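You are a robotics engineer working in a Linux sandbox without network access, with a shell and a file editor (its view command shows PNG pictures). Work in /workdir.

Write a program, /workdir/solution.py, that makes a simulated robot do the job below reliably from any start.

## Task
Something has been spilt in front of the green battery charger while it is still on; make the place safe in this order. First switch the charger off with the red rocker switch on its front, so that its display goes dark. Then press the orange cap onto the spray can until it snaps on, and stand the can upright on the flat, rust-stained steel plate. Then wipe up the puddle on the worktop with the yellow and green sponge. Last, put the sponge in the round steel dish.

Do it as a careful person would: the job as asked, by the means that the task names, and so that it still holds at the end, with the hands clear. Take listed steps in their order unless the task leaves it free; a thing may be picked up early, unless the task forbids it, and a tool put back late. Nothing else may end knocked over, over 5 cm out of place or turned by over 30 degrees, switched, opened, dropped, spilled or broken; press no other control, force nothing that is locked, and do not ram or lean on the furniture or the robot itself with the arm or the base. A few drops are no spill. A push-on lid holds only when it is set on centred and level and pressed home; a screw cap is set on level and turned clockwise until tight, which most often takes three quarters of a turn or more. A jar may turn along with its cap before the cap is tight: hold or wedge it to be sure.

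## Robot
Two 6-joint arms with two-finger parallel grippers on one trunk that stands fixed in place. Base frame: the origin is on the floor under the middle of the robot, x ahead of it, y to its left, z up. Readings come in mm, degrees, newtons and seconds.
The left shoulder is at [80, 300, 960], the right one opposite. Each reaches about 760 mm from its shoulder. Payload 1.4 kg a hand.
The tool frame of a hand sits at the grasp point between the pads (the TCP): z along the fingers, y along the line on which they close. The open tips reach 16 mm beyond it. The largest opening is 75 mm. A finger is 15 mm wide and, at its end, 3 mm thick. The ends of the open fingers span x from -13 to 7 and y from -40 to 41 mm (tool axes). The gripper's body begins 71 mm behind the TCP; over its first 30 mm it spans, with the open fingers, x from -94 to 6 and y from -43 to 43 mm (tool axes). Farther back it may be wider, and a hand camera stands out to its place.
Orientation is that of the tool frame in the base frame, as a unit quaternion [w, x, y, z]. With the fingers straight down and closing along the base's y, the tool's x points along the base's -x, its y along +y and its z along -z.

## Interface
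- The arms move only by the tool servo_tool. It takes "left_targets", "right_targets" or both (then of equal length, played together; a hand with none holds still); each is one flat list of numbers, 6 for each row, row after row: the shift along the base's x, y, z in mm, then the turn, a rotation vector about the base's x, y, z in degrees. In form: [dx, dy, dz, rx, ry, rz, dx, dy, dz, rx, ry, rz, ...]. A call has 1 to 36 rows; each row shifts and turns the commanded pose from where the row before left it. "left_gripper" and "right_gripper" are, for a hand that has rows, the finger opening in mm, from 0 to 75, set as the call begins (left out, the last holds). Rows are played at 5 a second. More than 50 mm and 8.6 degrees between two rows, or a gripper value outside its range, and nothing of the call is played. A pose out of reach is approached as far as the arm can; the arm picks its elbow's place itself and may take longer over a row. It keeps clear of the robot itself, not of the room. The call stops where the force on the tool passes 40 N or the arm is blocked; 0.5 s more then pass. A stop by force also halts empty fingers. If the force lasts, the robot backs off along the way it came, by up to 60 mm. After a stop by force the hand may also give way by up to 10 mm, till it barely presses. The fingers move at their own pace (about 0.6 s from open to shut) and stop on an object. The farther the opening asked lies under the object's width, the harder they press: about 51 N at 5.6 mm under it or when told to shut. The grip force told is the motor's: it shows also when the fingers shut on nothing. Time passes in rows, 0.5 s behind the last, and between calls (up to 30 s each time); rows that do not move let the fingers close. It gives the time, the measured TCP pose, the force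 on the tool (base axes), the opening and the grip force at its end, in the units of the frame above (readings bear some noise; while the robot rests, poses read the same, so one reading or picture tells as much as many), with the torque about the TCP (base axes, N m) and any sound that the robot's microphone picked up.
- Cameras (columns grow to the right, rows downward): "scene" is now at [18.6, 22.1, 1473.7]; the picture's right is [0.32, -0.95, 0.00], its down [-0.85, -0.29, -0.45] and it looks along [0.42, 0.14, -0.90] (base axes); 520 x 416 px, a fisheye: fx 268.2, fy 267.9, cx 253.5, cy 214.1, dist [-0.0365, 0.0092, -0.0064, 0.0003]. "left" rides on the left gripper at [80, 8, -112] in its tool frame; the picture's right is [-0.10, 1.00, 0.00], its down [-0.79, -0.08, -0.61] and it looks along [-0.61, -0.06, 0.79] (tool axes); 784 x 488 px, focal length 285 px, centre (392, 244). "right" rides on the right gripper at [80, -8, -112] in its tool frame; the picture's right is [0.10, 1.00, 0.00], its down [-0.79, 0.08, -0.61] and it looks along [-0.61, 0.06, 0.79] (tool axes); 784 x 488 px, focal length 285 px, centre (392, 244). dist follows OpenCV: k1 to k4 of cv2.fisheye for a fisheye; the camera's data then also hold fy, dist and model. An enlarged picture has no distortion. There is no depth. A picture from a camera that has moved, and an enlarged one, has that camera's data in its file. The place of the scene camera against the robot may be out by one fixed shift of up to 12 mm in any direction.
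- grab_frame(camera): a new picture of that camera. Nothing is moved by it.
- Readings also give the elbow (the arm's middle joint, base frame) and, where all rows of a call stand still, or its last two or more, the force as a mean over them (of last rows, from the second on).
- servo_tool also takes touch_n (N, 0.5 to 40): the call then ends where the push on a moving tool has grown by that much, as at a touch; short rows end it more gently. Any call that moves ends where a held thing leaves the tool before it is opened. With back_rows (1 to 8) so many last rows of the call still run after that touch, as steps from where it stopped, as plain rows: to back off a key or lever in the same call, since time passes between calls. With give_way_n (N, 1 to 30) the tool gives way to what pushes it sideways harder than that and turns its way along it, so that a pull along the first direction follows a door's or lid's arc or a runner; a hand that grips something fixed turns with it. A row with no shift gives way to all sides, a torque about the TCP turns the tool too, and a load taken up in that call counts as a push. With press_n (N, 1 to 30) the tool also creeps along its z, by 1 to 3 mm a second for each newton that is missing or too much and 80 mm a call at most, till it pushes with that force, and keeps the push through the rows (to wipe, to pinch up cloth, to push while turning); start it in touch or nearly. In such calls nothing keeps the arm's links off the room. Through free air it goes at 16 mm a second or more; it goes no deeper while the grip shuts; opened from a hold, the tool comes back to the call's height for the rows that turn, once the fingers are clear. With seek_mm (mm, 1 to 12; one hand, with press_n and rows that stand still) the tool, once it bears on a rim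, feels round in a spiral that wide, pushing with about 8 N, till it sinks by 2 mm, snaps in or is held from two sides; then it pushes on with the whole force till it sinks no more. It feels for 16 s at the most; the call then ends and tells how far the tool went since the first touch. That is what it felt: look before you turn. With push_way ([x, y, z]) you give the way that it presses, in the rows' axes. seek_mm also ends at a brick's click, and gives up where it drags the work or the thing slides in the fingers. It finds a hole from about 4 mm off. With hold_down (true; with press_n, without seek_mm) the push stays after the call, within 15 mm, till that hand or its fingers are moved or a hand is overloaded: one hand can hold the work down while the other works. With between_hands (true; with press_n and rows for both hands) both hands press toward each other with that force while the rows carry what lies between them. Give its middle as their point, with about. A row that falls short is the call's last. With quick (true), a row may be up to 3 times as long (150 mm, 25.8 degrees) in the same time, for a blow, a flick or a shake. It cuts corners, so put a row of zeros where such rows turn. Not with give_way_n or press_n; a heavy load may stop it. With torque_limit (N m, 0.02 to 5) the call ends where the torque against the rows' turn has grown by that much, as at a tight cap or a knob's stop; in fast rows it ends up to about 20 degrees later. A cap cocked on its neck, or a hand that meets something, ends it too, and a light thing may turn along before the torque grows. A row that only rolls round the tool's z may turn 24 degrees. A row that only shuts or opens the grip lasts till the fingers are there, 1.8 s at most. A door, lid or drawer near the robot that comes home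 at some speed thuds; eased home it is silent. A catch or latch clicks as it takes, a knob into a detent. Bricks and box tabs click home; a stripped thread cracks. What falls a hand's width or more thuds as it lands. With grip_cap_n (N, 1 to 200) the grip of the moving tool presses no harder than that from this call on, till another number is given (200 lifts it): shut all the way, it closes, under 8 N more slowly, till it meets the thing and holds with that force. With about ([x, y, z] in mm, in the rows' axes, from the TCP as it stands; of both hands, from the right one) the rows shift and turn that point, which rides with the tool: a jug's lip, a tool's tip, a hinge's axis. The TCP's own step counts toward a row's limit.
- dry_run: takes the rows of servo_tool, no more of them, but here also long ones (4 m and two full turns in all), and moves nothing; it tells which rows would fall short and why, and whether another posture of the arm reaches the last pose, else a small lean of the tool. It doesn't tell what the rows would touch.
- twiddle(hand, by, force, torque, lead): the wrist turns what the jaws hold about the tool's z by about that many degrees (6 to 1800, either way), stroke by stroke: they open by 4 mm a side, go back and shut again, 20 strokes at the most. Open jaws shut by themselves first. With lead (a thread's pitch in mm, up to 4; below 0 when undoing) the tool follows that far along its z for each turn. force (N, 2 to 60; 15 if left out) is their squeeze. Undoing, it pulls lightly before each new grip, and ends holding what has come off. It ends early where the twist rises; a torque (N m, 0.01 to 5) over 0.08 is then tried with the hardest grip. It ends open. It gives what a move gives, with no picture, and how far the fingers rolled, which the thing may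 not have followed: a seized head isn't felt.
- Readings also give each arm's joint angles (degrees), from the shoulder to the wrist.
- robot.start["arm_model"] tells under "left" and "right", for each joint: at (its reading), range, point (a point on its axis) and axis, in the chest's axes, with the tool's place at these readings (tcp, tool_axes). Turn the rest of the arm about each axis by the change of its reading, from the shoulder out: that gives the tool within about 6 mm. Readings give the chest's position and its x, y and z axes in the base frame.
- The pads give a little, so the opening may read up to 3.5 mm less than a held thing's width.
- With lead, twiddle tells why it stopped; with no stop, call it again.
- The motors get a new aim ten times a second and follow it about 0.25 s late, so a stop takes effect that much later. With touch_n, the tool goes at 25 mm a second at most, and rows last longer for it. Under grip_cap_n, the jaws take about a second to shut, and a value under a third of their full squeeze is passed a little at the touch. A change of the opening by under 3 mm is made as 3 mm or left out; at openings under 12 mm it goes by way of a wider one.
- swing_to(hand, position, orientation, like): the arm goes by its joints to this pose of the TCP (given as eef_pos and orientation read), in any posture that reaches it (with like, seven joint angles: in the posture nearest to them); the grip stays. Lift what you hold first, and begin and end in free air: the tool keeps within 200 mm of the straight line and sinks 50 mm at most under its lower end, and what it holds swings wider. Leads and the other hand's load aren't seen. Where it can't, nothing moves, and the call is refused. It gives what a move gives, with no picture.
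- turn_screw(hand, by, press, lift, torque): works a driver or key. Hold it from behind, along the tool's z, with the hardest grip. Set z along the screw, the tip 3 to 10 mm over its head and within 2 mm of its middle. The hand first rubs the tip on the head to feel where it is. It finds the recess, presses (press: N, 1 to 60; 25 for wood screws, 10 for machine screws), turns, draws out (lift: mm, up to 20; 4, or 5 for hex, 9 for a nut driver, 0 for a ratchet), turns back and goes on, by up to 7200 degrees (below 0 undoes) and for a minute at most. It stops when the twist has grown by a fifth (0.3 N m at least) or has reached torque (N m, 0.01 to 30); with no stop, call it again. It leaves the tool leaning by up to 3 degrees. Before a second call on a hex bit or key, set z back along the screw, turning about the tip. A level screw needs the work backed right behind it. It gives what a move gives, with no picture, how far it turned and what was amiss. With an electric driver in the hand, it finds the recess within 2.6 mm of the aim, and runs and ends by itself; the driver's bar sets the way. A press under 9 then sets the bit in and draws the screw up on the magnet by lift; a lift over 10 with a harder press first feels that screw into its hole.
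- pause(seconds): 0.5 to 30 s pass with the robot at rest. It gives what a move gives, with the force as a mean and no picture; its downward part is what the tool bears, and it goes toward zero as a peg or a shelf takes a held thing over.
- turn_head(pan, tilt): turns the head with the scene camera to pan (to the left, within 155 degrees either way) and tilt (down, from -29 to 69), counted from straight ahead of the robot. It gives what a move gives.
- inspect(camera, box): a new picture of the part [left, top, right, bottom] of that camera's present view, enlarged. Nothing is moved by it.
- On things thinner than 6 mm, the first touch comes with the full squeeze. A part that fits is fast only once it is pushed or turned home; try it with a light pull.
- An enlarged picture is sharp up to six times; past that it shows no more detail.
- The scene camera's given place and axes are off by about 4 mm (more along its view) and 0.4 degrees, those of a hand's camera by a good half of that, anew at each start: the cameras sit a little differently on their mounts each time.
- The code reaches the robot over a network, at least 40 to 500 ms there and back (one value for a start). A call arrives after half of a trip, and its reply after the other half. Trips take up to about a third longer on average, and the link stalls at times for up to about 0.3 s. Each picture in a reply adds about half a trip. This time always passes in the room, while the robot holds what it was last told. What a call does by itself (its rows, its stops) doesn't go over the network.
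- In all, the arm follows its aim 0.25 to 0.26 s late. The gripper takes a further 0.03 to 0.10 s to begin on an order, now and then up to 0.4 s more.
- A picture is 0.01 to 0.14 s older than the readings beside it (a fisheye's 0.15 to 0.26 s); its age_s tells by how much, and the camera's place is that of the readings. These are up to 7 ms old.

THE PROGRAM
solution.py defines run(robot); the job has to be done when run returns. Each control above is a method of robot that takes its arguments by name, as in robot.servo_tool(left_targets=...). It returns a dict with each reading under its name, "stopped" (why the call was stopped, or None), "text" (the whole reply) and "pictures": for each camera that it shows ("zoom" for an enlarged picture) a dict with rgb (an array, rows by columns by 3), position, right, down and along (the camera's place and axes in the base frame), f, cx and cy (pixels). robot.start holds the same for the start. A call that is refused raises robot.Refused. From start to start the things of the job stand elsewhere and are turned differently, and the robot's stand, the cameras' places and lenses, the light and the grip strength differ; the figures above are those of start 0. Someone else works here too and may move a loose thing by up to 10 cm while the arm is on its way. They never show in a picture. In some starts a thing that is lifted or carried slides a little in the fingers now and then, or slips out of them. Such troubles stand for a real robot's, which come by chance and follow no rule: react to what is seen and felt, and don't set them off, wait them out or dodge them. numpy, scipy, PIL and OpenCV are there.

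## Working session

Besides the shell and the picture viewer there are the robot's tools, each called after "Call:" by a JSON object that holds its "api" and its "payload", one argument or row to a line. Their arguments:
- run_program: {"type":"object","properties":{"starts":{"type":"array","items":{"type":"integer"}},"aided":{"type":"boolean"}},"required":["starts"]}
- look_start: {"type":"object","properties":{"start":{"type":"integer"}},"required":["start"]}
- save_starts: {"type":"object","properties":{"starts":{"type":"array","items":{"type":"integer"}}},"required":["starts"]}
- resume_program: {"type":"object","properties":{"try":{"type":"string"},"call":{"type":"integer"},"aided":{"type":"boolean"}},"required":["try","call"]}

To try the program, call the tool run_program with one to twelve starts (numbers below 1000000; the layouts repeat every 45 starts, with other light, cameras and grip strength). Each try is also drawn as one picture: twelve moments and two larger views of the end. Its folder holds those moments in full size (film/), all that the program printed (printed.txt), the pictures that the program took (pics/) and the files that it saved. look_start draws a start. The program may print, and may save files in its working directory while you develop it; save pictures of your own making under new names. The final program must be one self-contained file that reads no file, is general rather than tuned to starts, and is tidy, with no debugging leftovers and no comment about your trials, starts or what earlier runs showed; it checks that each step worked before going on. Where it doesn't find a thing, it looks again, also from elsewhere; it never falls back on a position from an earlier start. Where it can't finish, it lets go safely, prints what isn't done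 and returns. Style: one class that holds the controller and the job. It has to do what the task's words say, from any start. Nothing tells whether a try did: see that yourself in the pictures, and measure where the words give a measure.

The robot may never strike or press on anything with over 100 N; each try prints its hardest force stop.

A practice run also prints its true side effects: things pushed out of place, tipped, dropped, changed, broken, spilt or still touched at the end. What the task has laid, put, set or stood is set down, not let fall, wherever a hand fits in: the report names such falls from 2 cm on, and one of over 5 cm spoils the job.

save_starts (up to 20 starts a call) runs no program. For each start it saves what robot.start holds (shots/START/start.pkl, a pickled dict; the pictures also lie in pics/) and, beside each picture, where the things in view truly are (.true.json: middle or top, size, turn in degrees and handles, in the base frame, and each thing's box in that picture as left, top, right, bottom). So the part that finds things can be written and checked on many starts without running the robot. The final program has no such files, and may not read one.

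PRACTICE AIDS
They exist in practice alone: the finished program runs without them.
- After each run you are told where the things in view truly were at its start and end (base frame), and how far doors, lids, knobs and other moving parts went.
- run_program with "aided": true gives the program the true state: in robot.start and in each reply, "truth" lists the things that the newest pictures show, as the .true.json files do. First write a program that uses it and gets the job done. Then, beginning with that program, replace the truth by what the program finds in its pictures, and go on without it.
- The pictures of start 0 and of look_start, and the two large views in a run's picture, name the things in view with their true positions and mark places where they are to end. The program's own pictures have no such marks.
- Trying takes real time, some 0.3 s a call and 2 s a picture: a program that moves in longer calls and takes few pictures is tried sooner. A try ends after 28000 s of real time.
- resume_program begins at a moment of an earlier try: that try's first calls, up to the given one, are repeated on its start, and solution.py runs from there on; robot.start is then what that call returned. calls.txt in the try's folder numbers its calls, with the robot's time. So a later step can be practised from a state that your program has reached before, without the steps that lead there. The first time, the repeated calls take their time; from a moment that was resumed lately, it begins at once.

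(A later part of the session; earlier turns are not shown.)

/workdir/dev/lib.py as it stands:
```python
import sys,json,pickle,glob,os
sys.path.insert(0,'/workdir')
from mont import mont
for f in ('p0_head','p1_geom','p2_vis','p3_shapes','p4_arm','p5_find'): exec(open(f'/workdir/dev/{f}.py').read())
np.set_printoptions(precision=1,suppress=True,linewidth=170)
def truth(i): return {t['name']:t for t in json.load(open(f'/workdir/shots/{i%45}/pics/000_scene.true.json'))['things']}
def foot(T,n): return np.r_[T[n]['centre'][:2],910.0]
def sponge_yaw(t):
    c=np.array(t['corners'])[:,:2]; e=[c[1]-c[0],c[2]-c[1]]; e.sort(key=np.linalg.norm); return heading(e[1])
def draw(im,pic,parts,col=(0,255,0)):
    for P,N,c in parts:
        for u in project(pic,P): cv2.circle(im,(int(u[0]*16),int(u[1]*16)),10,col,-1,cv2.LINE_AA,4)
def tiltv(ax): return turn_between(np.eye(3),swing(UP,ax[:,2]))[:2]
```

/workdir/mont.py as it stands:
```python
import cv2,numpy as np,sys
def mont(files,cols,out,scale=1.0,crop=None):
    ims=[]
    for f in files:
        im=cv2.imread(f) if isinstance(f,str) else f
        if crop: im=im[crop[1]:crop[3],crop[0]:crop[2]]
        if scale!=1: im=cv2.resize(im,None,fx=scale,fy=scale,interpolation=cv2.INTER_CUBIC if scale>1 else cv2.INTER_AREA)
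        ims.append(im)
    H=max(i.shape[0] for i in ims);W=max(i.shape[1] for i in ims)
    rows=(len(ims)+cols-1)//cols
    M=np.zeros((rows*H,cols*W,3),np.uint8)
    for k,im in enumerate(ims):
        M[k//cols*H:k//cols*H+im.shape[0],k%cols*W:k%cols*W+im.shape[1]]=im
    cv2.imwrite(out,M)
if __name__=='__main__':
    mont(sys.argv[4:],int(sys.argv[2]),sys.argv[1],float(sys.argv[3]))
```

View /workdir/v/m1.png

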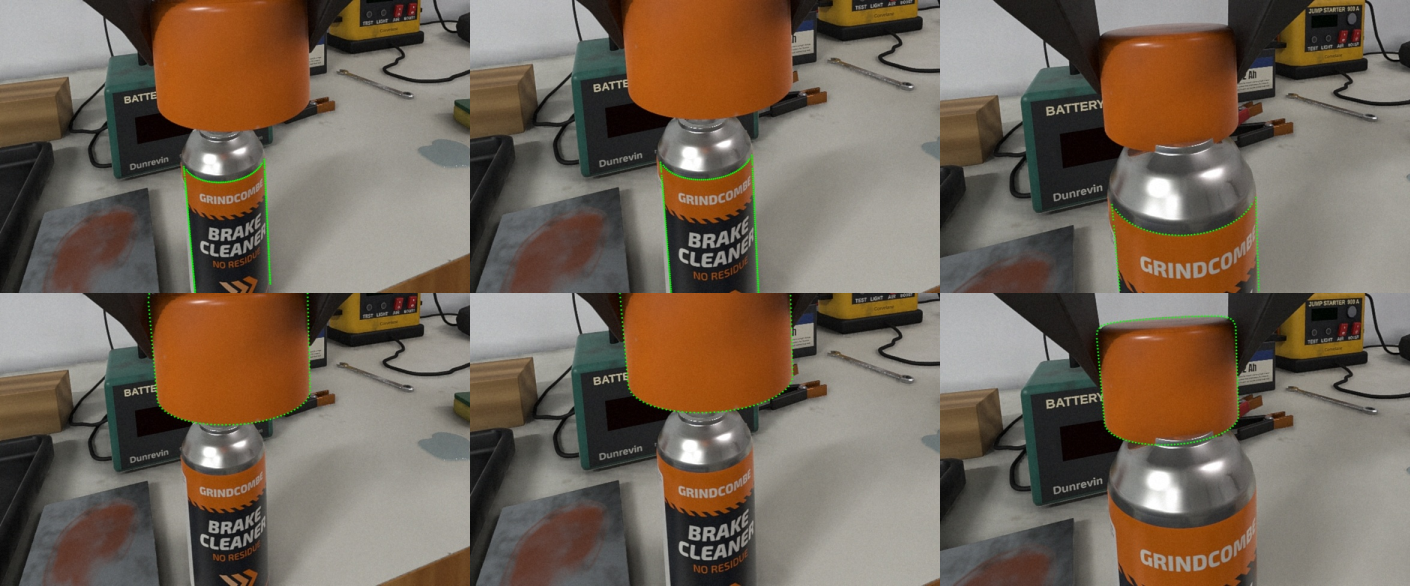

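```bash
cd /workdir && cat dev/p0_head.py dev/p1_geom.py dev/p2_vis.py dev/p3_shapes.py
```

```text
import contextlib
import re

import cv2
import numpy as np
from scipy.ndimage import uniform_filter1d
from scipy.spatial.transform import Rotation

UP = np.array([0.0, 0.0, 1.0])
SIDE = {"left": 1.0, "right": -1.0}

# From the wrist to the shoulder: N m per radian, and the degrees by which friction makes a joint trail.
JOINT_STIFFNESS = np.array([10, 10, 10, 80, 80, 80])
JOINT_LAG = np.array([0.25, 0.3, 0.45, 0.45, 0.4, 0.18])
BIAS_LIMIT = np.array([16, 16, 20, 3, 3, 3])

# The things' sizes in mm; heights count from the worktop.
WORKTOP = 910.0
CAP_RADIUS, CAP_HEIGHT, CAP_GRIP, CAP_SEAT = 32.0, 45.5, 29.0, 130.5
CAN_RADIUS, CAN_HEIGHT, BAND_TOP = 32.1, 162.0, 126.0
CAN_GRIP, CAN_LIFT, CAN_WEIGHT = 114.0, 27.0, 1.8
CHARGER_SIZE, ROCKER_PLACE = (150.0, 220.0, 132.0), np.array([-85.0, -60.0, 69.0])
PLATE_SIZE = (150.0, 110.0, 12.0)
SPONGE_SIZE, SPONGE_SEAM, SPONGE_GRIP = (94.0, 64.0, 32.0), 25.0, 21.0
DISH_RADIUS, DISH_HEIGHT, DISH_FLOOR = 74.0, 42.0, 14.0

# Hue, its spread and the least saturation of each colour.
COLOURS = {"orange": (22, 12, 0.5), "red": (-2, 16, 0.4), "teal": (168, 26, 0.18),
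           "green": (132, 42, 0.055), "yellow": (51, 16, 0.33), "wood": (29, 16, 0.45),
           "rust": (6, 20, 0.18), "steel": (225, 70, 0.035), "glow": (-10, 22, 0.15)}

# ---------------------------------------------------------------- geometry

def unit(v):
    v = np.asarray(v, float)
    return v / np.maximum(np.linalg.norm(v, axis=-1, keepdims=True), 1e-9)


def turn(vector):
    """Rotation matrix of a rotation vector in degrees."""
    return Rotation.from_rotvec(vector, degrees=True).as_matrix()


def turn_between(old, new):
    """Rotation vector, in degrees, that takes one set of axes to another."""
    return Rotation.from_matrix(new @ old.T).as_rotvec(degrees=True)


def step_between(old, new):
    """The shift and the turn from one pose to another, as one row."""
    return np.r_[new[0] - old[0], turn_between(old[1], new[1])]


def swing(old, new):
    """The least rotation that takes one direction to another."""
    axis = np.cross(unit(old), unit(new))
    return turn(unit(axis) * np.degrees(np.arctan2(np.linalg.norm(axis), unit(old) @ unit(new))))


def heading(v):
    return float(np.degrees(np.arctan2(v[1], v[0])))


def level(angle):
    """Horizontal unit vector with this heading."""
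    return np.array([np.cos(np.radians(angle)), np.sin(np.radians(angle)), 0.0])


def wrap(angle, period=360.0):
    return (angle + period / 2) % period - period / 2


def apart(a, b):
    """Horizontal distance."""
    return float(np.hypot(a[0] - b[0], a[1] - b[1]))


def tool_axes(bearing, lean, roll=0.0):
    """Tool frame whose fingers lean out of straight down towards a bearing."""
    return turn([0, 0, bearing]) @ turn([0, -lean, 0]) @ np.diag([-1.0, 1, -1]) @ turn([0, 0, roll])


def ring(radius, height, count=48):
    angle = np.arange(count) * 2 * np.pi / count
    return np.c_[radius * np.cos(angle), radius * np.sin(angle), np.full(count, float(height))]


def rounded_rectangle(length, width, corner, height):
    arc = ring(corner, height, 24)
    middle = np.sign(ring(1, 0, 24) @ turn([0, 0, 1]).T) * [length / 2 - corner, width / 2 - corner, 0]
    return arc + middle


def grid(*ranges):
    return np.stack(np.meshgrid(*ranges, indexing="ij"), -1).reshape(-1, len(ranges)).astype(float)


# ---------------------------------------------------------------- pictures

def project(pic, points):
    """Pixels of base frame points, in a plain or a fisheye picture."""
    seen = (np.asarray(points, float) - pic["position"]) @ np.array([pic["right"], pic["down"], pic["along"]]).T
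    scale = 1 / np.maximum(seen[..., 2], 1.0)
    if pic.get("model") == "fisheye":
        across = np.maximum(np.hypot(seen[..., 0], seen[..., 1]), 1e-9)
        angle = np.arctan2(across, seen[..., 2])
        scale = angle * np.polyval([*pic["dist"][::-1], 1.0], angle ** 2) / across
    return seen[..., :2] * scale[..., None] * [pic["f"], pic.get("fy", pic["f"])] + [pic["cx"] - 0.5, pic["cy"] - 0.5]


def rays(pic, pixels):
    flat = (np.asarray(pixels, float) - [pic["cx"] - 0.5, pic["cy"] - 0.5]) / pic["f"]
    return unit(flat @ np.array([pic["right"], pic["down"]]) + pic["along"])


def at_height(pic, pixels, height):
    """Where the rays of these pixels meet a level plane."""
    way = rays(pic, pixels)
    return pic["position"] + way * ((height - pic["position"][2]) / way[..., 2:])


def carried(pic, rotation, shift):
    """The same picture, with its camera's pose told in another frame."""
    return dict(pic, position=rotation @ pic["position"] + shift,
                **{way: rotation @ pic[way] for way in ("right", "down", "along")})


def sample(image, pixels):
    """Image values at fractional pixels; zero outside the picture."""
    flat = np.float32(pixels).reshape(-1, 2)
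    padded = np.vstack([flat, np.zeros((-len(flat) % 512, 2), np.float32)]).reshape(-1, 512, 2)
    values = cv2.remap(image, padded, None, cv2.INTER_LINEAR).reshape(-1, *image.shape[2:])
    return values[:len(flat)].reshape(*np.shape(pixels)[:-1], *image.shape[2:])


def in_picture(pic, pixels, margin=0.0):
    size = np.array(pic["rgb"].shape[1::-1])
    return np.all((pixels >= margin) & (pixels <= size - 1 - margin), -1)


def develop(pic):
    """Adds a white-balanced image and soft masks of the job's colours to a picture."""
    image = cv2.GaussianBlur(np.float32(pic["rgb"]) / 255, (0, 0), 0.9)
    top, bottom = image.max(2), image.min(2)
    pale = (top - bottom < 0.2 * top) & (top > 0.35) & (top < 0.97)
    if pale.mean() > 0.03:
        white = np.median(image[pale], 0)
        image = image * np.float32(white.mean() / white)
    hue, saturation, value = cv2.split(cv2.cvtColor(image, cv2.COLOR_RGB2HSV))
    masks = {}
    for name, (middle, spread, least) in COLOURS.items():
        masks[name] = np.float32(np.clip((spread - np.abs(wrap(hue - middle))) / (0.3 * spread), 0, 1)
                                 * np.clip((saturation - least) / min(least, 0.12), 0, 1) * np.clip((value - 0.06) / 0.06, 0, 1))
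    masks["sponge"] = np.minimum(masks["green"] + masks["yellow"], 1)
    masks["rust"] *= np.clip((0.62 - saturation) / 0.08, 0, 1)
    masks["plate"] = np.minimum(masks["steel"] * (saturation < 0.3) + masks["rust"], 1) * np.clip((value - 0.15) / 0.1, 0, 1)
    masks["glow"] *= np.clip((value - 0.45) / 0.1, 0, 1)
    masks["red"] = np.maximum(masks["red"], masks["glow"])
    return dict(pic, image=image, value=value, saturation=saturation, **masks)


def blobs(mask, least):
    """Pixel lists of the patches of a soft mask, the largest first."""
    count, labels, stats, _ = cv2.connectedComponentsWithStats(np.uint8(mask > 0.5))
    order = sorted(range(1, count), key=lambda k: -stats[k, cv2.CC_STAT_AREA])
    return [np.argwhere(labels == k)[:, ::-1] for k in order if stats[k, cv2.CC_STAT_AREA] >= least]


def edge_points(pic, line, colour, middle, spacing=1.5):
    """Evenly spaced points on a 3D polyline, with picture normals that point away from a middle."""
    along = np.r_[0, np.cumsum(np.linalg.norm(np.diff(project(pic, line), axis=0), axis=1))]
    step = spacing * pic["f"] / np.linalg.norm(line[0] - pic["position"])
    marks = np.arange(step / 2, max(along[-1], step), step)
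    points, ahead = (np.stack([np.interp(marks + d, along, line[:, k]) for k in range(3)], 1) for d in (0, 0.01))
    pixels = project(pic, points)
    normals = unit(project(pic, ahead) - pixels) @ [[0, 1], [-1, 0]]
    normals *= np.sign(np.sum(normals * (pixels - project(pic, middle))))
    return points, normals, colour


def hull_edge(pic, points, colour):
    corners = cv2.convexHull(np.float32(project(pic, points)), returnPoints=False)[:, 0]
    return edge_points(pic, points[np.r_[corners, corners[0]]], colour, points.mean(0))


def cap_outline(pic, place, axes):
    return [hull_edge(pic, place + CAP_SHAPE @ axes.T, "orange")]


def rocker_outline(pic, place, axes):
    return [hull_edge(pic, place + ROCKER_SHAPE @ axes.T, "red")]


def charger_outline(pic, place, axes):
    return [hull_edge(pic, place + CHARGER_SHAPE @ axes.T, "teal")]


def plate_outline(pic, place, axes):
    return [hull_edge(pic, place + PLATE_SHAPE @ axes.T, "plate")]


def sponge_outline(pic, place, axes):
    return [hull_edge(pic, place + SPONGE_SHAPE @ axes.T, "sponge"),
            hull_edge(pic, place + SPONGE_SHAPE[SPONGE_SHAPE[:, 2] >= SPONGE_SEAM] @ axes.T, "green")]


def can_outline(pic, place, axes):
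    """The upper edge of the label's orange band and the can's flanks."""
    eye = (pic["position"] - place) @ axes
    facing, half = heading(eye), np.degrees(np.arccos(CAN_RADIUS / max(np.hypot(eye[0], eye[1]), 40)))

    def edge(angles, heights, colour, inner):
        line = np.array([CAN_RADIUS * level(facing + a) + h * UP for a, h in np.broadcast(angles, heights)])
        return edge_points(pic, place + line @ axes.T, colour, place + axes @ (CAN_RADIUS * level(facing) + inner * UP))

    parts = [edge(np.linspace(-0.8, 0.8, 25) * half, BAND_TOP, "orange", 60)]
    for side in (-half, half):
        parts.append(edge(side, [BAND_TOP - 3, BAND_TOP - 12], "orange", BAND_TOP - 6))
        parts.append(edge(side, [BAND_TOP - 13, 6], None, 60))
    return parts


def capped_can_outline(pic, place, axes):
    """The can with its cap's lower edge, seen from near, and with the cap's top and sides, seen from afar."""
    (points, normals, colour), *parts = can_outline(pic, place, axes)
    if apart(pic["position"], place) < 330:
        parts += [(points, normals, colour), (points + (CAP_SEAT - BAND_TOP) * axes[:, 2], -normals, colour)]
    if apart(pic["position"], place) > 218:
        points, normals, colour = cap_outline(pic, place + CAP_SEAT * axes[:, 2], axes)[0]
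        upper = (points - place) @ axes[:, 2] > CAP_SEAT + 2
        parts.append((points[upper], normals[upper], colour))
    return parts


def best_shift(pic, parts, shifts, gap):
    """The shift that best puts each edge on a contrast, with its colour, if it has one, inside it only."""
    score, window = np.zeros(len(shifts)), (int(gap) | 1,) * 2
    for points, normals, colour in parts:
        layer = cv2.blur(pic[colour or "value"], window)
        pixels, step = project(pic, points[::2] + shifts[:, None]), gap * normals[::2]
        if colour:
            gain = sample(layer, pixels - step) - sample(layer, pixels + step)
        else:
            gain = 0.12 * np.minimum(np.abs(sample(layer, pixels - step / 2) - sample(layer, pixels + step / 2)) / 0.15, 1)
        score += np.sum(gain * in_picture(pic, pixels, gap), 1)
    return shifts[np.argmax(score)]


def find_edges(pic, points, normals, colour, reach):
    """How far along each normal the picture's edge lies, in pixels, and how sure that is."""
    offsets = np.arange(-np.ceil(reach) - 4, np.ceil(reach) + 5)
    pixels = project(pic, points)[:, None] + offsets[:, None] * normals[:, None]
    strip = sample(pic["image"], pixels)
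    change = strip[:, 2:] - strip[:, :-2]
    if colour in ("orange", "red"):
        change = 1.5 * change - 1.25 * change.mean(2, keepdims=True)
    contrast = np.linalg.norm(change, axis=2) / (0.25 + strip[:, 1:-1].max(2))
    before, peak, after = contrast[:, 2:-4], contrast[:, 3:-3], contrast[:, 4:-2]
    score = np.minimum(peak / 0.08, 1 + peak) * ((peak >= before) & (peak > after) & (peak > 0.025))
    if colour:
        mask = sample(pic[colour], pixels)
        score = score * np.clip(mask[:, :-8] - mask[:, 8:], 0, 1)
    score = score * np.exp(-0.5 * (offsets[4:-4] / reach) ** 2) * in_picture(pic, pixels[:, 4:-4], 4)
    best = np.arange(len(points)), np.argmax(score, 1)
    fine = 0.5 * (before[best] - after[best]) / np.minimum(before[best] - 2 * peak[best] + after[best], -1e-6)
    return offsets[4:-4][best[1]] + np.clip(fine, -1, 1), np.minimum(score[best], 1) * (1 if colour else 0.2)


def fit(pic, outline, place, axes, shifts, slack):
    """Fits a thing's outline to a picture, beginning with the best of some shifts.

    slack tells how free each of its three shifts (mm) and turns (degrees) is. Gives its
    place, its axes and the share of its coloured edges that the picture bears out.
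    """
    pixel = pic["f"] / np.linalg.norm(place - pic["position"])
    place = place + best_shift(pic, outline(pic, place, axes), shifts, 2.5 * pixel)
    prior, moved, share = np.diag(1 / np.square(np.asarray(slack, float))), np.zeros(6), 0.0
    for millimetres in (5, 5, 4, 3, 2, 1.5, 1, 1):
        reach = max(millimetres * pixel, 2.5)
        parts = outline(pic, place, axes)
        points, normals = (np.vstack([part[k] for part in parts]) for k in (0, 1))
        misses, sure = (np.hstack(column) for column in zip(*(find_edges(pic, *part, reach) for part in parts)))
        pixels = project(pic, points)
        nudges = [*np.eye(3), *(np.radians(np.cross(axis, points - place)) for axis in np.eye(3))]
        slopes = np.stack([np.sum((project(pic, points + 0.1 * n) - pixels) * normals, 1) / 0.1 for n in nudges], 1)
        step = np.zeros(6)
        for _ in range(4):
            weights = sure / (1 + ((misses - slopes @ step) / (0.35 * reach)) ** 2) ** 2 / (0.6 * pixel) ** 2
            step = np.linalg.solve(slopes.T @ (weights[:, None] * slopes) + prior,
                                   slopes.T @ (weights * misses) - prior @ moved)
        place, axes, moved = place + step[:3], turn(step[3:]) @ axes, moved + step
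        coloured = np.hstack([np.full(len(part[0]), part[2] is not None) for part in parts])
        share = np.mean(((np.abs(misses - slopes @ step) < max(1.0 * pixel, 1.5)) & (sure > 0.15))[coloured])
    return place, axes, float(share)


CAP_SHAPE = np.vstack([ring(CAP_RADIUS, 0, 72)] + [
    ring(CAP_RADIUS - 4.6 + 4.6 * np.cos(a), CAP_HEIGHT - 4.6 + 4.6 * np.sin(a), 72) for a in np.radians([0, 30, 60, 90])])
ROCKER_SHAPE = np.vstack([rounded_rectangle(34, 22, 2, depth)[:, ::-1] for depth in (0, 7)])
CHARGER_SHAPE = np.vstack([rounded_rectangle(CHARGER_SIZE[0] - 2 * inset, CHARGER_SIZE[1] - 2 * inset, 7 - inset, height)
                           for inset, height in ((2, 6), (0, 10), (0, CHARGER_SIZE[2] - 5), (4, CHARGER_SIZE[2]))])
PLATE_SHAPE = np.vstack([rounded_rectangle(*PLATE_SIZE[:2], 1, height) for height in (0, PLATE_SIZE[2])])
SPONGE_SHAPE = np.vstack([rounded_rectangle(SPONGE_SIZE[0] - 2 * inset, SPONGE_SIZE[1] - 2 * inset, 8.3 - inset, height)
                          for inset, height in ((1.8, 0), (0, 1.8), (0, SPONGE_SEAM), (0, 30.4), (1.8, 32.2))])
CAN_SHAPE = np.vstack([ring(CAN_RADIUS, height, 72) for height in np.linspace(0, CAP_SEAT + CAP_HEIGHT, 5)])
DIGITS = ROCKER_PLACE + grid([9], np.arange(60, 132, 2), np.arange(-12, 13, 2))
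```

```bash
cd /workdir && cat dev/p4_arm.py dev/p5_find.py dev/dbg.py; cat dev/an18.py
```

```text
# ---------------------------------------------------------------- reach and clearance

def arm_foot(hand):
    return np.array([60.0, 300.0 * SIDE[hand], 960.0])


def arm_posture(hand, places, axes):
    """Wrist, wrist pitch joint and elbow for tool poses, and the room left to the joints' limits."""
    foot = arm_foot(hand)
    wrist = places + axes @ [-44.0, 0.0, -166.4]
    out = unit((wrist - foot) * [1, 1, 0])
    across, fingers = np.cross(UP, out), axes[..., 2]
    sideways = np.sum(fingers * across, -1, keepdims=True)
    link = unit(fingers - sideways * across)
    pitch_joint, shoulder = wrist - 74 * link, foot + 20 * out
    ahead, above = np.sum((pitch_joint - shoulder) * out, -1), pitch_joint[..., 2] - foot[2]
    span = np.hypot(ahead, above)
    upper = np.arctan2(ahead, above) - np.arccos(np.clip((264 ** 2 + span ** 2 - 252.2 ** 2) / (528 * span), -1, 1))
    elbow = shoulder + 264 * (out * np.sin(upper)[..., None] + UP * np.cos(upper)[..., None])
    forearm = pitch_joint - elbow
    bend = wrap(np.degrees(np.arctan2(np.sum(link * out, -1), link[..., 2])
                           - np.arctan2(np.sum(forearm * out, -1), forearm[..., 2])) - 13.76)
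    roll = np.degrees(np.arccos(np.clip(np.sum(np.cross(across, link) * axes[..., 0], -1), -1, 1)))
    room = np.min([516 - span, span - 150, 2 * (88 - np.abs(bend)), 2 * (118 - roll),
                   2 * (80 - np.degrees(np.arcsin(np.abs(sideways[..., 0]).clip(0, 1))))], 0)
    return wrist, pitch_joint, elbow, np.minimum(room, np.linalg.norm((places - foot)[..., :2], axis=-1) - 245)


def arm_joints(hand, place, axes):
    """A point on each joint's axis and the axes, from the wrist to the shoulder."""
    wrist, pitch_joint, elbow, _ = arm_posture(hand, place, axes)
    out = unit((wrist - arm_foot(hand)) * [1, 1, 0])
    across = np.cross(UP, out)
    return (np.array([wrist, wrist, pitch_joint, elbow, arm_foot(hand) + 20 * out, arm_foot(hand)]),
            np.array([axes[:, 2], np.cross(across, unit(wrist - pitch_joint)), across, across, across, UP]))


def joint_turns(hand, old, new):
    """About how many degrees each joint turns between two near poses."""
    pivots, lines = arm_joints(hand, *old)
    rates = np.c_[np.radians(np.cross(lines, old[0] - pivots)), lines]
    return np.linalg.lstsq(rates.T, step_between(old, new), rcond=1e-3)[0]


def aim_for(hand, place, axes, force, senses):
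    """The pose to command so that the soft joints, turning in these senses, hold a pose while it exerts a force."""
    pivots, lines = arm_joints(hand, place, axes)
    torques = np.sum(np.cross(place - pivots, force) * lines, 1) / 1000
    for pivot, line, lead in zip(pivots, lines, np.degrees(torques / JOINT_STIFFNESS) + senses * JOINT_LAG):
        place, axes = pivot + turn(lead * line) @ (place - pivot), turn(lead * line) @ axes
    return place, axes


def hand_spheres(hand, opening):
    """Rows of x, y, z and radius, in tool axes, that cover the fingers, the body and the camera."""
    spheres = []
    for z, back, thick in ((13, -3, 3), (0, -13, 4), (-15, -21, 8), (-30, -33, 13), (-45, -52, 18), (-60, -88, 22)):
        for x in np.linspace(back + thick / 2, 6 - thick / 2, 2 + int(-back / 25)):
            spheres += [(x, side * (opening + thick) / 2, z, thick / 2) for side in (-1, 1)]
    spheres += [(x, y, z, 10) for x in (-84, -57, -31, -4) for y in (-34, -11, 11, 34) for z in (-80, -95)]
    spheres += [(-44, 0, -125, 36), (-44, 0, -166, 46), (83, 8 * SIDE[hand], -116, 16)]
    spheres += [(x, 5 * SIDE[hand], -122, 7) for x in (0, 15, 30, 45, 60)]
    return np.array(spheres, float)


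def solid(middle, height, radius=0.0, size=(0.0, 0.0), yaw=0.0):
    """An upright obstacle on the worktop: a rectangle widened all round by a radius."""
    return np.array([middle[0], middle[1], 0.0]), turn([0, 0, yaw]), np.array(size) / 2, radius, WORKTOP + height


def distance_to(obstacle, points):
    middle, axes, half, radius, top = obstacle
    outside = np.abs(((points - middle) @ axes)[..., :2]) - half
    flat = np.linalg.norm(np.maximum(outside, 0), axis=-1) + np.minimum(outside.max(-1), 0) - radius
    above = points[..., 2] - top
    return np.hypot(np.maximum(flat, 0), np.maximum(above, 0)) + np.minimum(np.maximum(flat, above), 0)


def in_sight(eye, points, obstacles, margin):
    """Which points no obstacle hides from an eye."""
    free, ways = np.ones(points.shape[:-1], bool), unit(eye - points)
    for obstacle in obstacles:
        near = free & (distance_to(obstacle, points) < 300)
        for length in range(0, 280, 10):
            free[near] = distance_to(obstacle, points[near] + length * ways[near]) > margin
            near &= free
    return free


def clearance(hand, places, axes, spheres, obstacles):
    """For each tool pose, the least gap of the hand and the forearm to the obstacles."""
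    wrist, pitch_joint, elbow, _ = arm_posture(hand, places, axes)
    links = [pitch_joint + share * (elbow - pitch_joint) for share in (0, 0.2, 0.4, 0.6)] + [(wrist + pitch_joint) / 2]
    points = np.concatenate([places[:, None] + spheres[:, :3] @ axes.swapaxes(1, 2), np.stack(links, 1)], 1)
    radii = np.r_[spheres[:, 3], np.full(len(links), 42.0)]
    return np.min([np.min(distance_to(obstacle, points) - radii, 1) for obstacle in obstacles], 0)


def between(start, goal, count):
    """Poses on the straight way from one pose to another, the first left out."""
    share = np.arange(1, count + 1)[:, None] / count
    return start[0] + share * (goal[0] - start[0]), turn(share * turn_between(start[1], goal[1])) @ start[1]


def solids_of(name, place, yaw):
    """The obstacles that stand for a thing."""
    shapes = {"charger": [(CHARGER_SIZE[2] + 3, 0, CHARGER_SIZE[:2]), (174, 8, (0, 120))],
              "can": [(140, 33), (CAN_HEIGHT, 18)], "cap": [(CAP_HEIGHT, 33)],
              "capped can": [(CAP_SEAT + CAP_HEIGHT, 33)],
              "plate": [(PLATE_SIZE[2], 0, PLATE_SIZE[:2])], "sponge": [(SPONGE_SIZE[2], 8, np.array(SPONGE_SIZE[:2]) - 16)],
              "dish": [(DISH_HEIGHT, DISH_RADIUS + 1)]}
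    return [solid(place, *shape, yaw=yaw) for shape in shapes.get(name, [])]


def parking(hand):
    return np.array([240.0, 520 * SIDE[hand], 1110.0]), tool_axes(50 * SIDE[hand], 55)

# ---------------------------------------------------------------- finding things from above

def pixels_for(pic, area):
    """How many pixels an area in square mm covers at the worktop's distance."""
    return area * (pic["f"] / 850) ** 2


def in_work_area(points):
    return (points[..., 0] > 330) & (points[..., 0] < 900) & (np.abs(points[..., 1]) < 620)


def standing(pic, colour, area, height):
    """For each patch of a colour in the work area, its points put at a height over the worktop."""
    patches = [at_height(pic, blob, WORKTOP + height) - height * UP for blob in blobs(pic[colour], pixels_for(pic, area))]
    return [patch for patch in patches if in_work_area(patch.mean(0))][:6]


def fit_standing(pic, outline, place, yaw=0.0, span=20, turns=0.01):
    steps = np.arange(-span, span + 1, 2.5)
    found, axes, share = fit(pic, outline, place, turn([0, 0, yaw]), grid(steps, steps, [0]), (20, 20, 3, 0.01, 0.01, turns))
    return at_height(pic, project(pic, found), place[2]), axes, share * (abs(found[2] - place[2]) < 35)


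def coverage(pic, colour, points):
    return float(np.mean(sample(pic[colour], project(pic, points))))


def best_of(fits, least):
    """The best borne out of some fits that lie in the work area, if it is good enough."""
    return max((found for found in fits if found[2] >= least and in_work_area(found[0])),
               key=lambda found: found[2], default=None)


def spot_cap(pic, outline=cap_outline, height=0.0):
    fits = [fit_standing(pic, outline, patch.mean(0)) for patch in standing(pic, "orange", 1200, height + CAP_HEIGHT / 2)]
    return best_of([found for found in fits if coverage(pic, "orange", found[0] + height * UP + 0.9 * CAP_SHAPE) > 0.8], 0.6)


def spot_capped_can(pic):
    return spot_cap(pic, capped_can_outline, CAP_SEAT)


def spot_can(pic):
    fits = []
    for patch in standing(pic, "orange", 120, BAND_TOP - 8):
        back = unit((patch.mean(0) - pic["position"]) * [1, 1, 0])
        found = fit_standing(pic, can_outline, patch.mean(0) + 20 * back, span=30)
        front = found[0] - CAN_RADIUS * back
        dome, belly = (np.linspace(*ends, 12)[:, None] * UP + front for ends in ((134, 150), (30, 85)))
        if coverage(pic, "orange", dome) < 0.3 and coverage(pic, "orange", belly) < 0.5:
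            fits.append(found)
    return best_of(fits, 0.5)


def spot_charger(pic):
    fits = [fit_standing(pic, charger_outline, np.median(patch, 0), span=40, turns=15)
            for patch in standing(pic, "teal", 5000, CHARGER_SIZE[2])]
    return best_of(fits, 0.25)


def spot_sponge(pic):
    fits = []
    for patch in standing(pic, "green", 1500, SPONGE_SIZE[2]):
        middle, size, angle = cv2.minAreaRect(np.float32(patch[:, :2]))
        fits.append(fit_standing(pic, sponge_outline, np.array([*middle, WORKTOP]), angle + 90 * (size[1] > size[0]), turns=15))
    return best_of(fits, 0.55)


def from_above(pic, layer, height, cell):
    """A layer of the picture as a map of a level plane, and the map's points."""
    ahead, aside = np.arange(330, 900, cell), np.arange(-640, 640, cell)
    points = grid(ahead, aside, [WORKTOP + height]).reshape(len(ahead), len(aside), 3)
    pixels = project(pic, points)
    return sample(pic[layer], pixels), points, in_picture(pic, pixels, 3)


def spot_plate(pic):
    """The plate is the rectangle of its size that is best filled with steel and rust, with none round it."""
    metal, points, _ = from_above(pic, "plate", PLATE_SIZE[2], 3.0)
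    rust = cv2.morphologyEx(from_above(pic, "rust", PLATE_SIZE[2], 3.0)[0], cv2.MORPH_OPEN, np.ones((3, 3)))
    stained = np.minimum(cv2.blur(rust, (33, 33)) / 0.04, 1)
    cells, guesses = 3 * grid(np.arange(-37, 38), np.arange(-37, 38), [0]), []
    for yaw in range(-90, 90, 6):
        beyond = np.max(np.abs(cells @ turn([0, 0, yaw]))[:, :2] - np.array(PLATE_SIZE[:2]) / 2, 1).reshape(75, 75)
        border, margin = (beyond < 0) & (beyond > -25), (beyond > 3) & (beyond < 18)
        votes = stained * cv2.filter2D(metal, -1, np.float32(border / border.sum() - margin / margin.sum()))
        best = np.unravel_index(np.argmax(votes), votes.shape)
        guesses.append((float(votes[best]), yaw, points[best] - PLATE_SIZE[2] * UP))
    vote, yaw, place = max(guesses, key=lambda guess: guess[0])
    place, axes, share = fit_standing(pic, plate_outline, place, yaw, span=5, turns=5)
    return best_of([(place, axes, (vote + share) / 2)], 0.35)


def spot_dish(pic):
    """The dish is the one place with an edge all round a circle of its rim's size and grey metal inside."""
    value, points, seen = from_above(pic, "value", DISH_HEIGHT, 1.5)
    shade = np.log(value + 0.05)
    slope = [cv2.Sobel(shade, cv2.CV_32F, *way) / 8 for way in ((0, 1), (1, 0))]
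    strength = np.hypot(*slope) + 1e-6
    weight = np.minimum(strength / 0.04, 1) * cv2.erode(np.uint8(seen), np.ones((5, 5))) / strength ** 2
    x, y = np.mgrid[-55:56, -55:56] * 1.5
    rim = np.exp(-0.5 * ((np.hypot(x, y) - DISH_RADIUS) / 1.5) ** 2) / np.maximum(x * x + y * y, 1)
    rim /= np.sum(rim * (x * x + y * y))
    votes = sum(cv2.filter2D(np.float32(weight * a), -1, np.float32(rim * b), borderType=cv2.BORDER_CONSTANT) for a, b in (
        (slope[0] ** 2 - slope[1] ** 2, x * x - y * y), (2 * slope[0] * slope[1], 2 * x * y)))
    best = np.unravel_index(np.argmax(votes), votes.shape)
    inside = points[best] + ring(30, 0)
    if coverage(pic, "saturation", inside) > 0.3 and coverage(pic, "sponge", inside) < 0.2:
        return None
    return best_of([(points[best] - DISH_HEIGHT * UP, np.eye(3), float(votes[best]))], 0.55)


def spot_edge(pic):
    """How far ahead the worktop begins: where the wooden front gives way to the pale top."""
    wood, points, seen = from_above(pic, "wood", 0, 2.0)
    wood = cv2.blur(wood, (1, 9))
    drop = (wood[:-10] - wood[10:]) * seen[:-10] * seen[10:] * (points[:-10, :, 0] < 600)
    drop = drop.sum(1) / max(seen.sum(1).max(), 1)
    return float(points[np.argmax(drop) + 5, 0, 0]) if drop.max() > 0.3 else None


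def wet_points(pic, obstacles):
    """Points of the worktop that are bluer and darker than the dry top round them."""
    image, points, free = from_above(pic, "image", 0, 1.5)
    free[free] = in_sight(pic["position"], points[free], obstacles, 8)
    red, green, blue = np.log(cv2.blur(image, (3, 3)) + 0.02).transpose(2, 0, 1)
    free &= np.abs(green - np.median(green[free])) < 0.6
    tint = (green + blue) / 2 - red
    wet = np.float32(free & (tint - np.median(tint[free]) > 0.07) & (green - red - np.median((green - red)[free]) > 0.04))
    return [points[blob[:, 1], blob[:, 0]] for blob in blobs(cv2.morphologyEx(wet, cv2.MORPH_OPEN, np.ones((2, 2))), 8)]



import pickle, time, traceback, sys
np.set_printoptions(precision=1, suppress=True, linewidth=200)
_fit = fit
LOG = []
FITS = []
def fit(pic, outline, place, axes, shifts, slack):
    out = _fit(pic, outline, place, axes, shifts, slack)
    FITS.append((outline, place, axes, out))
    return out
def say(*a):
    LOG.append(' '.join(' '.join(str(x) for x in a).split()).replace('[ ', '[').replace(' ]', ']'))
def bare(pic):
    return {k: v for k, v in pic.items() if k in ('rgb','position','right','down','along','f','cx','cy')}
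def caller():
    names = [f.name for f in traceback.extract_stack() if f.name not in ('servo','follow','move','settle','caller','attempt','run','place_held','measure','check_held','<module>')]
    return '/'.join(names[-2:])
class Dbg(Job):
    count = 0
    def __init__(self, robot):
        super().__init__(robot)
        class Spy:
            def __getattr__(s, k): return getattr(robot, k)
            def servo_tool(s, **k):
                r = robot.servo_tool(**k)
                if r['stopped']: say('  STOP', r['stopped'][:70])
                if 'out of reach' in r['text']: say('  SHORT', [l for l in r['text'].split('\n') if 'out of reach' in l])
                return r
        self.robot = Spy()
    def servo(self, hand, rows, **o):
        w = step_between(self.aim[hand], rows[-1]); n = len(self.heard)
        try: super().servo(hand, rows, **o)
        finally:
            p, a = self.pose(hand)
            say(f"t{self.now['time']:.0f} {caller()} n{len(rows)} {w[:3]} > {p} op{self.opening(hand):.0f} g{self.now[hand+'_grip_force']:.0f}", self.heard[n:], *[l for l in self.now['text'].split('\n') if not l.startswith(('left', 'right', 'chest', 'time', 'head', 'heard', 'stop'))])
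    def measure(self, pic, name, place, axes, *a, **k):
        try:
            return super().measure(pic, name, place, axes, *a, **k)
        finally:
            ol, p0, a0, (p, ax, sh) = FITS[-1]
            im = pic['rgb'][..., ::-1].copy()
            for P, N, c in ol(pic, p, ax):
                for u in project(pic, P): cv2.circle(im, (int(u[0]*16), int(u[1]*16)), 14, (0, 255, 0), -1, cv2.LINE_AA, 4)
            Dbg.count += 1; tag = f'fit{Dbg.count:02d}_{name.replace(" ", "")}'
            cv2.imwrite(tag + '.jpg', im[::-1, ::-1])
            pickle.dump((bare(pic), name, place, axes, a, k), open(tag + '.pkl', 'wb'))
            h = 126 * ('can' in name)
            say(f'  {tag} {caller()} d {p+h*ax[:,2]-place-h*axes[:,2]} rot {turn_between(axes,ax)} share {sh:.2f}')
    def register(self, hand, *a, **k):
        super().register(hand, *a, **k)
        LOG[-1] += ' '.join(f' shift {self.shift[hand]} skew {turn_between(np.eye(3), self.skew[hand])}'.split(' ')).replace('  ', ' ')
    def settle(self, hand, place, axes, way, within=1.8, step=15.0):
        n = len(LOG)
        try: super().settle(hand, place, axes, way, within, step)
        finally:
            k = len(LOG) - n; LOG[-1] += ' '.join(f' SETTLE x{k} w{within} miss {step_between(self.pose(hand), (place, axes))} bias {self.bias[hand][:3]}'.split(' ')).replace('  ', ' ')
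    def look(self, camera, middle, radius):
        self.last = super().look(camera, middle, radius)
        if camera == 'scene':
            Dbg.count += 1; tag = f'sc{Dbg.count:02d}'
            pickle.dump(bare(self.last), open(tag + '.pkl', 'wb')); self.tag = tag
        return self.last
    def survey(self, *a, **k):
        try: return super().survey(*a, **k)
        finally: say('SURVEY', self.tag, self.edge, *[f'{n} {p[:2]} {heading(ax[:,0]):.0f};' for n, (p, ax) in self.things.items()])
    def check_held(self, hand, pic=None):
        if self.load[hand] == 'sponge':
            place, axes = self.held_pose(hand); Dbg.count += 1
            pickle.dump((bare(self.look(hand, place, 130)), place, axes, self.things, caller()), open(f'held{Dbg.count}.pkl', 'wb'))
        return super().check_held(hand, pic)
    def recheck(self, name):
        old = self.things[name][0]; super().recheck(name); s = SPOTTERS[name](self.last)
        say('RECHECK', self.tag, name, s and ((s[0] - old)[:2], round(s[2], 2)))
    def display_glow(self, hand):
        g = super().display_glow(hand); say('GLOW', g); return g
    def find_wet(self):
        w = super().find_wet(); say('WET', self.tag, None if w is None else (len(w), w.min(0)[:2], w.max(0)[:2]))
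        if self.puddle is None: pickle.dump(w, open('puddle.pkl', 'wb'))
        return w
    def attempt(self, action):
        def wrapped():
            try: action()
            except Exception as e:
                say('TROUBLE', action.__name__, repr(e)); raise
        say('STEP', action.__name__)
        return super().attempt(wrapped)
def flush():
    open('log.txt', 'w').write('\n'.join(LOG) + '\n')
def run(robot):
    try: Dbg(robot).run()
    finally: flush()
exec(open('dev/lib.py').read()); exec(open('dev/p6_job.py').read())
class J(Job):
    def __init__(s): pass
_fit=fit
def fit(*a):
    global last
    last=_fit(*a); return last
def go(pic,place,axes,span,drop):
    try: J().measure(pic,'capped can',place,axes,span,drop=drop)
    except RuntimeError: pass
    p,a,sh=last; return f'{p+126*a[:,2]-place-126*axes[:,2]} {tiltv(a)-tiltv(axes)} {sh:.2f}'
for f in sorted(glob.glob('runs/028_start*/fit*_cappedcan.pkl')):
    pic,name,place,axes,a,k=pickle.load(open(f,'rb'))
    if a[0]==14 or f.endswith('27_cappedcan.pkl'): print(f[9:],a,go(develop(pic),place,axes,a[0],56*(a[0]==14)))
pic0,name,place,axes,a,k=pickle.load(open('runs/028_start12/fit29_cappedcan.pkl','rb'))
for p,pos,q in pickle.load(open('runs/030_start12/keep.pkl','rb')):
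    C0=np.array([pic0[k] for k in('right','down','along')]); C=np.array([p[k] for k in('right','down','along')]); R=C.T@C0
    print(go(develop(p),p['position']+R@(place-pic0['position']),R@axes,14,56))
```

```bash
cd /workdir && python3 - <<'E'
import cv2,numpy as np
a=cv2.imread('runs/032_start56/fit18_can.jpg');b=cv2.imread('runs/032_start56/fit20_can.jpg');print(a.shape,b.shape)
c=cv2.imread('runs/032_start43/fit18_can.jpg');d=cv2.imread('runs/032_start26/fit18_can.jpg')
from mont import mont
mont([x[150:,240:600] for x in (a,b,c,d)],2,'v/m1.png',1.9)
E
cat dev/lib.py
```

```text
(488, 784, 3) (488, 784, 3)
import sys,json,pickle,glob,os
sys.path.insert(0,'/workdir')
from mont import mont
for f in ('p0_head','p1_geom','p2_vis','p3_shapes','p4_arm','p5_find'): exec(open(f'/workdir/dev/{f}.py').read())
np.set_printoptions(precision=1,suppress=True,linewidth=170)
def truth(i): return {t['name']:t for t in json.load(open(f'/workdir/shots/{i%45}/pics/000_scene.true.json'))['things']}
def foot(T,n): return np.r_[T[n]['centre'][:2],910.0]
def sponge_yaw(t):
    c=np.array(t['corners'])[:,:2]; e=[c[1]-c[0],c[2]-c[1]]; e.sort(key=np.linalg.norm); return heading(e[1])
def draw(im,pic,parts,col=(0,255,0)):
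    for P,N,c in parts:
        for u in project(pic,P): cv2.circle(im,(int(u[0]*16),int(u[1]*16)),10,col,-1,cv2.LINE_AA,4)
def tiltv(ax): return turn_between(np.eye(3),swing(UP,ax[:,2]))[:2]
```

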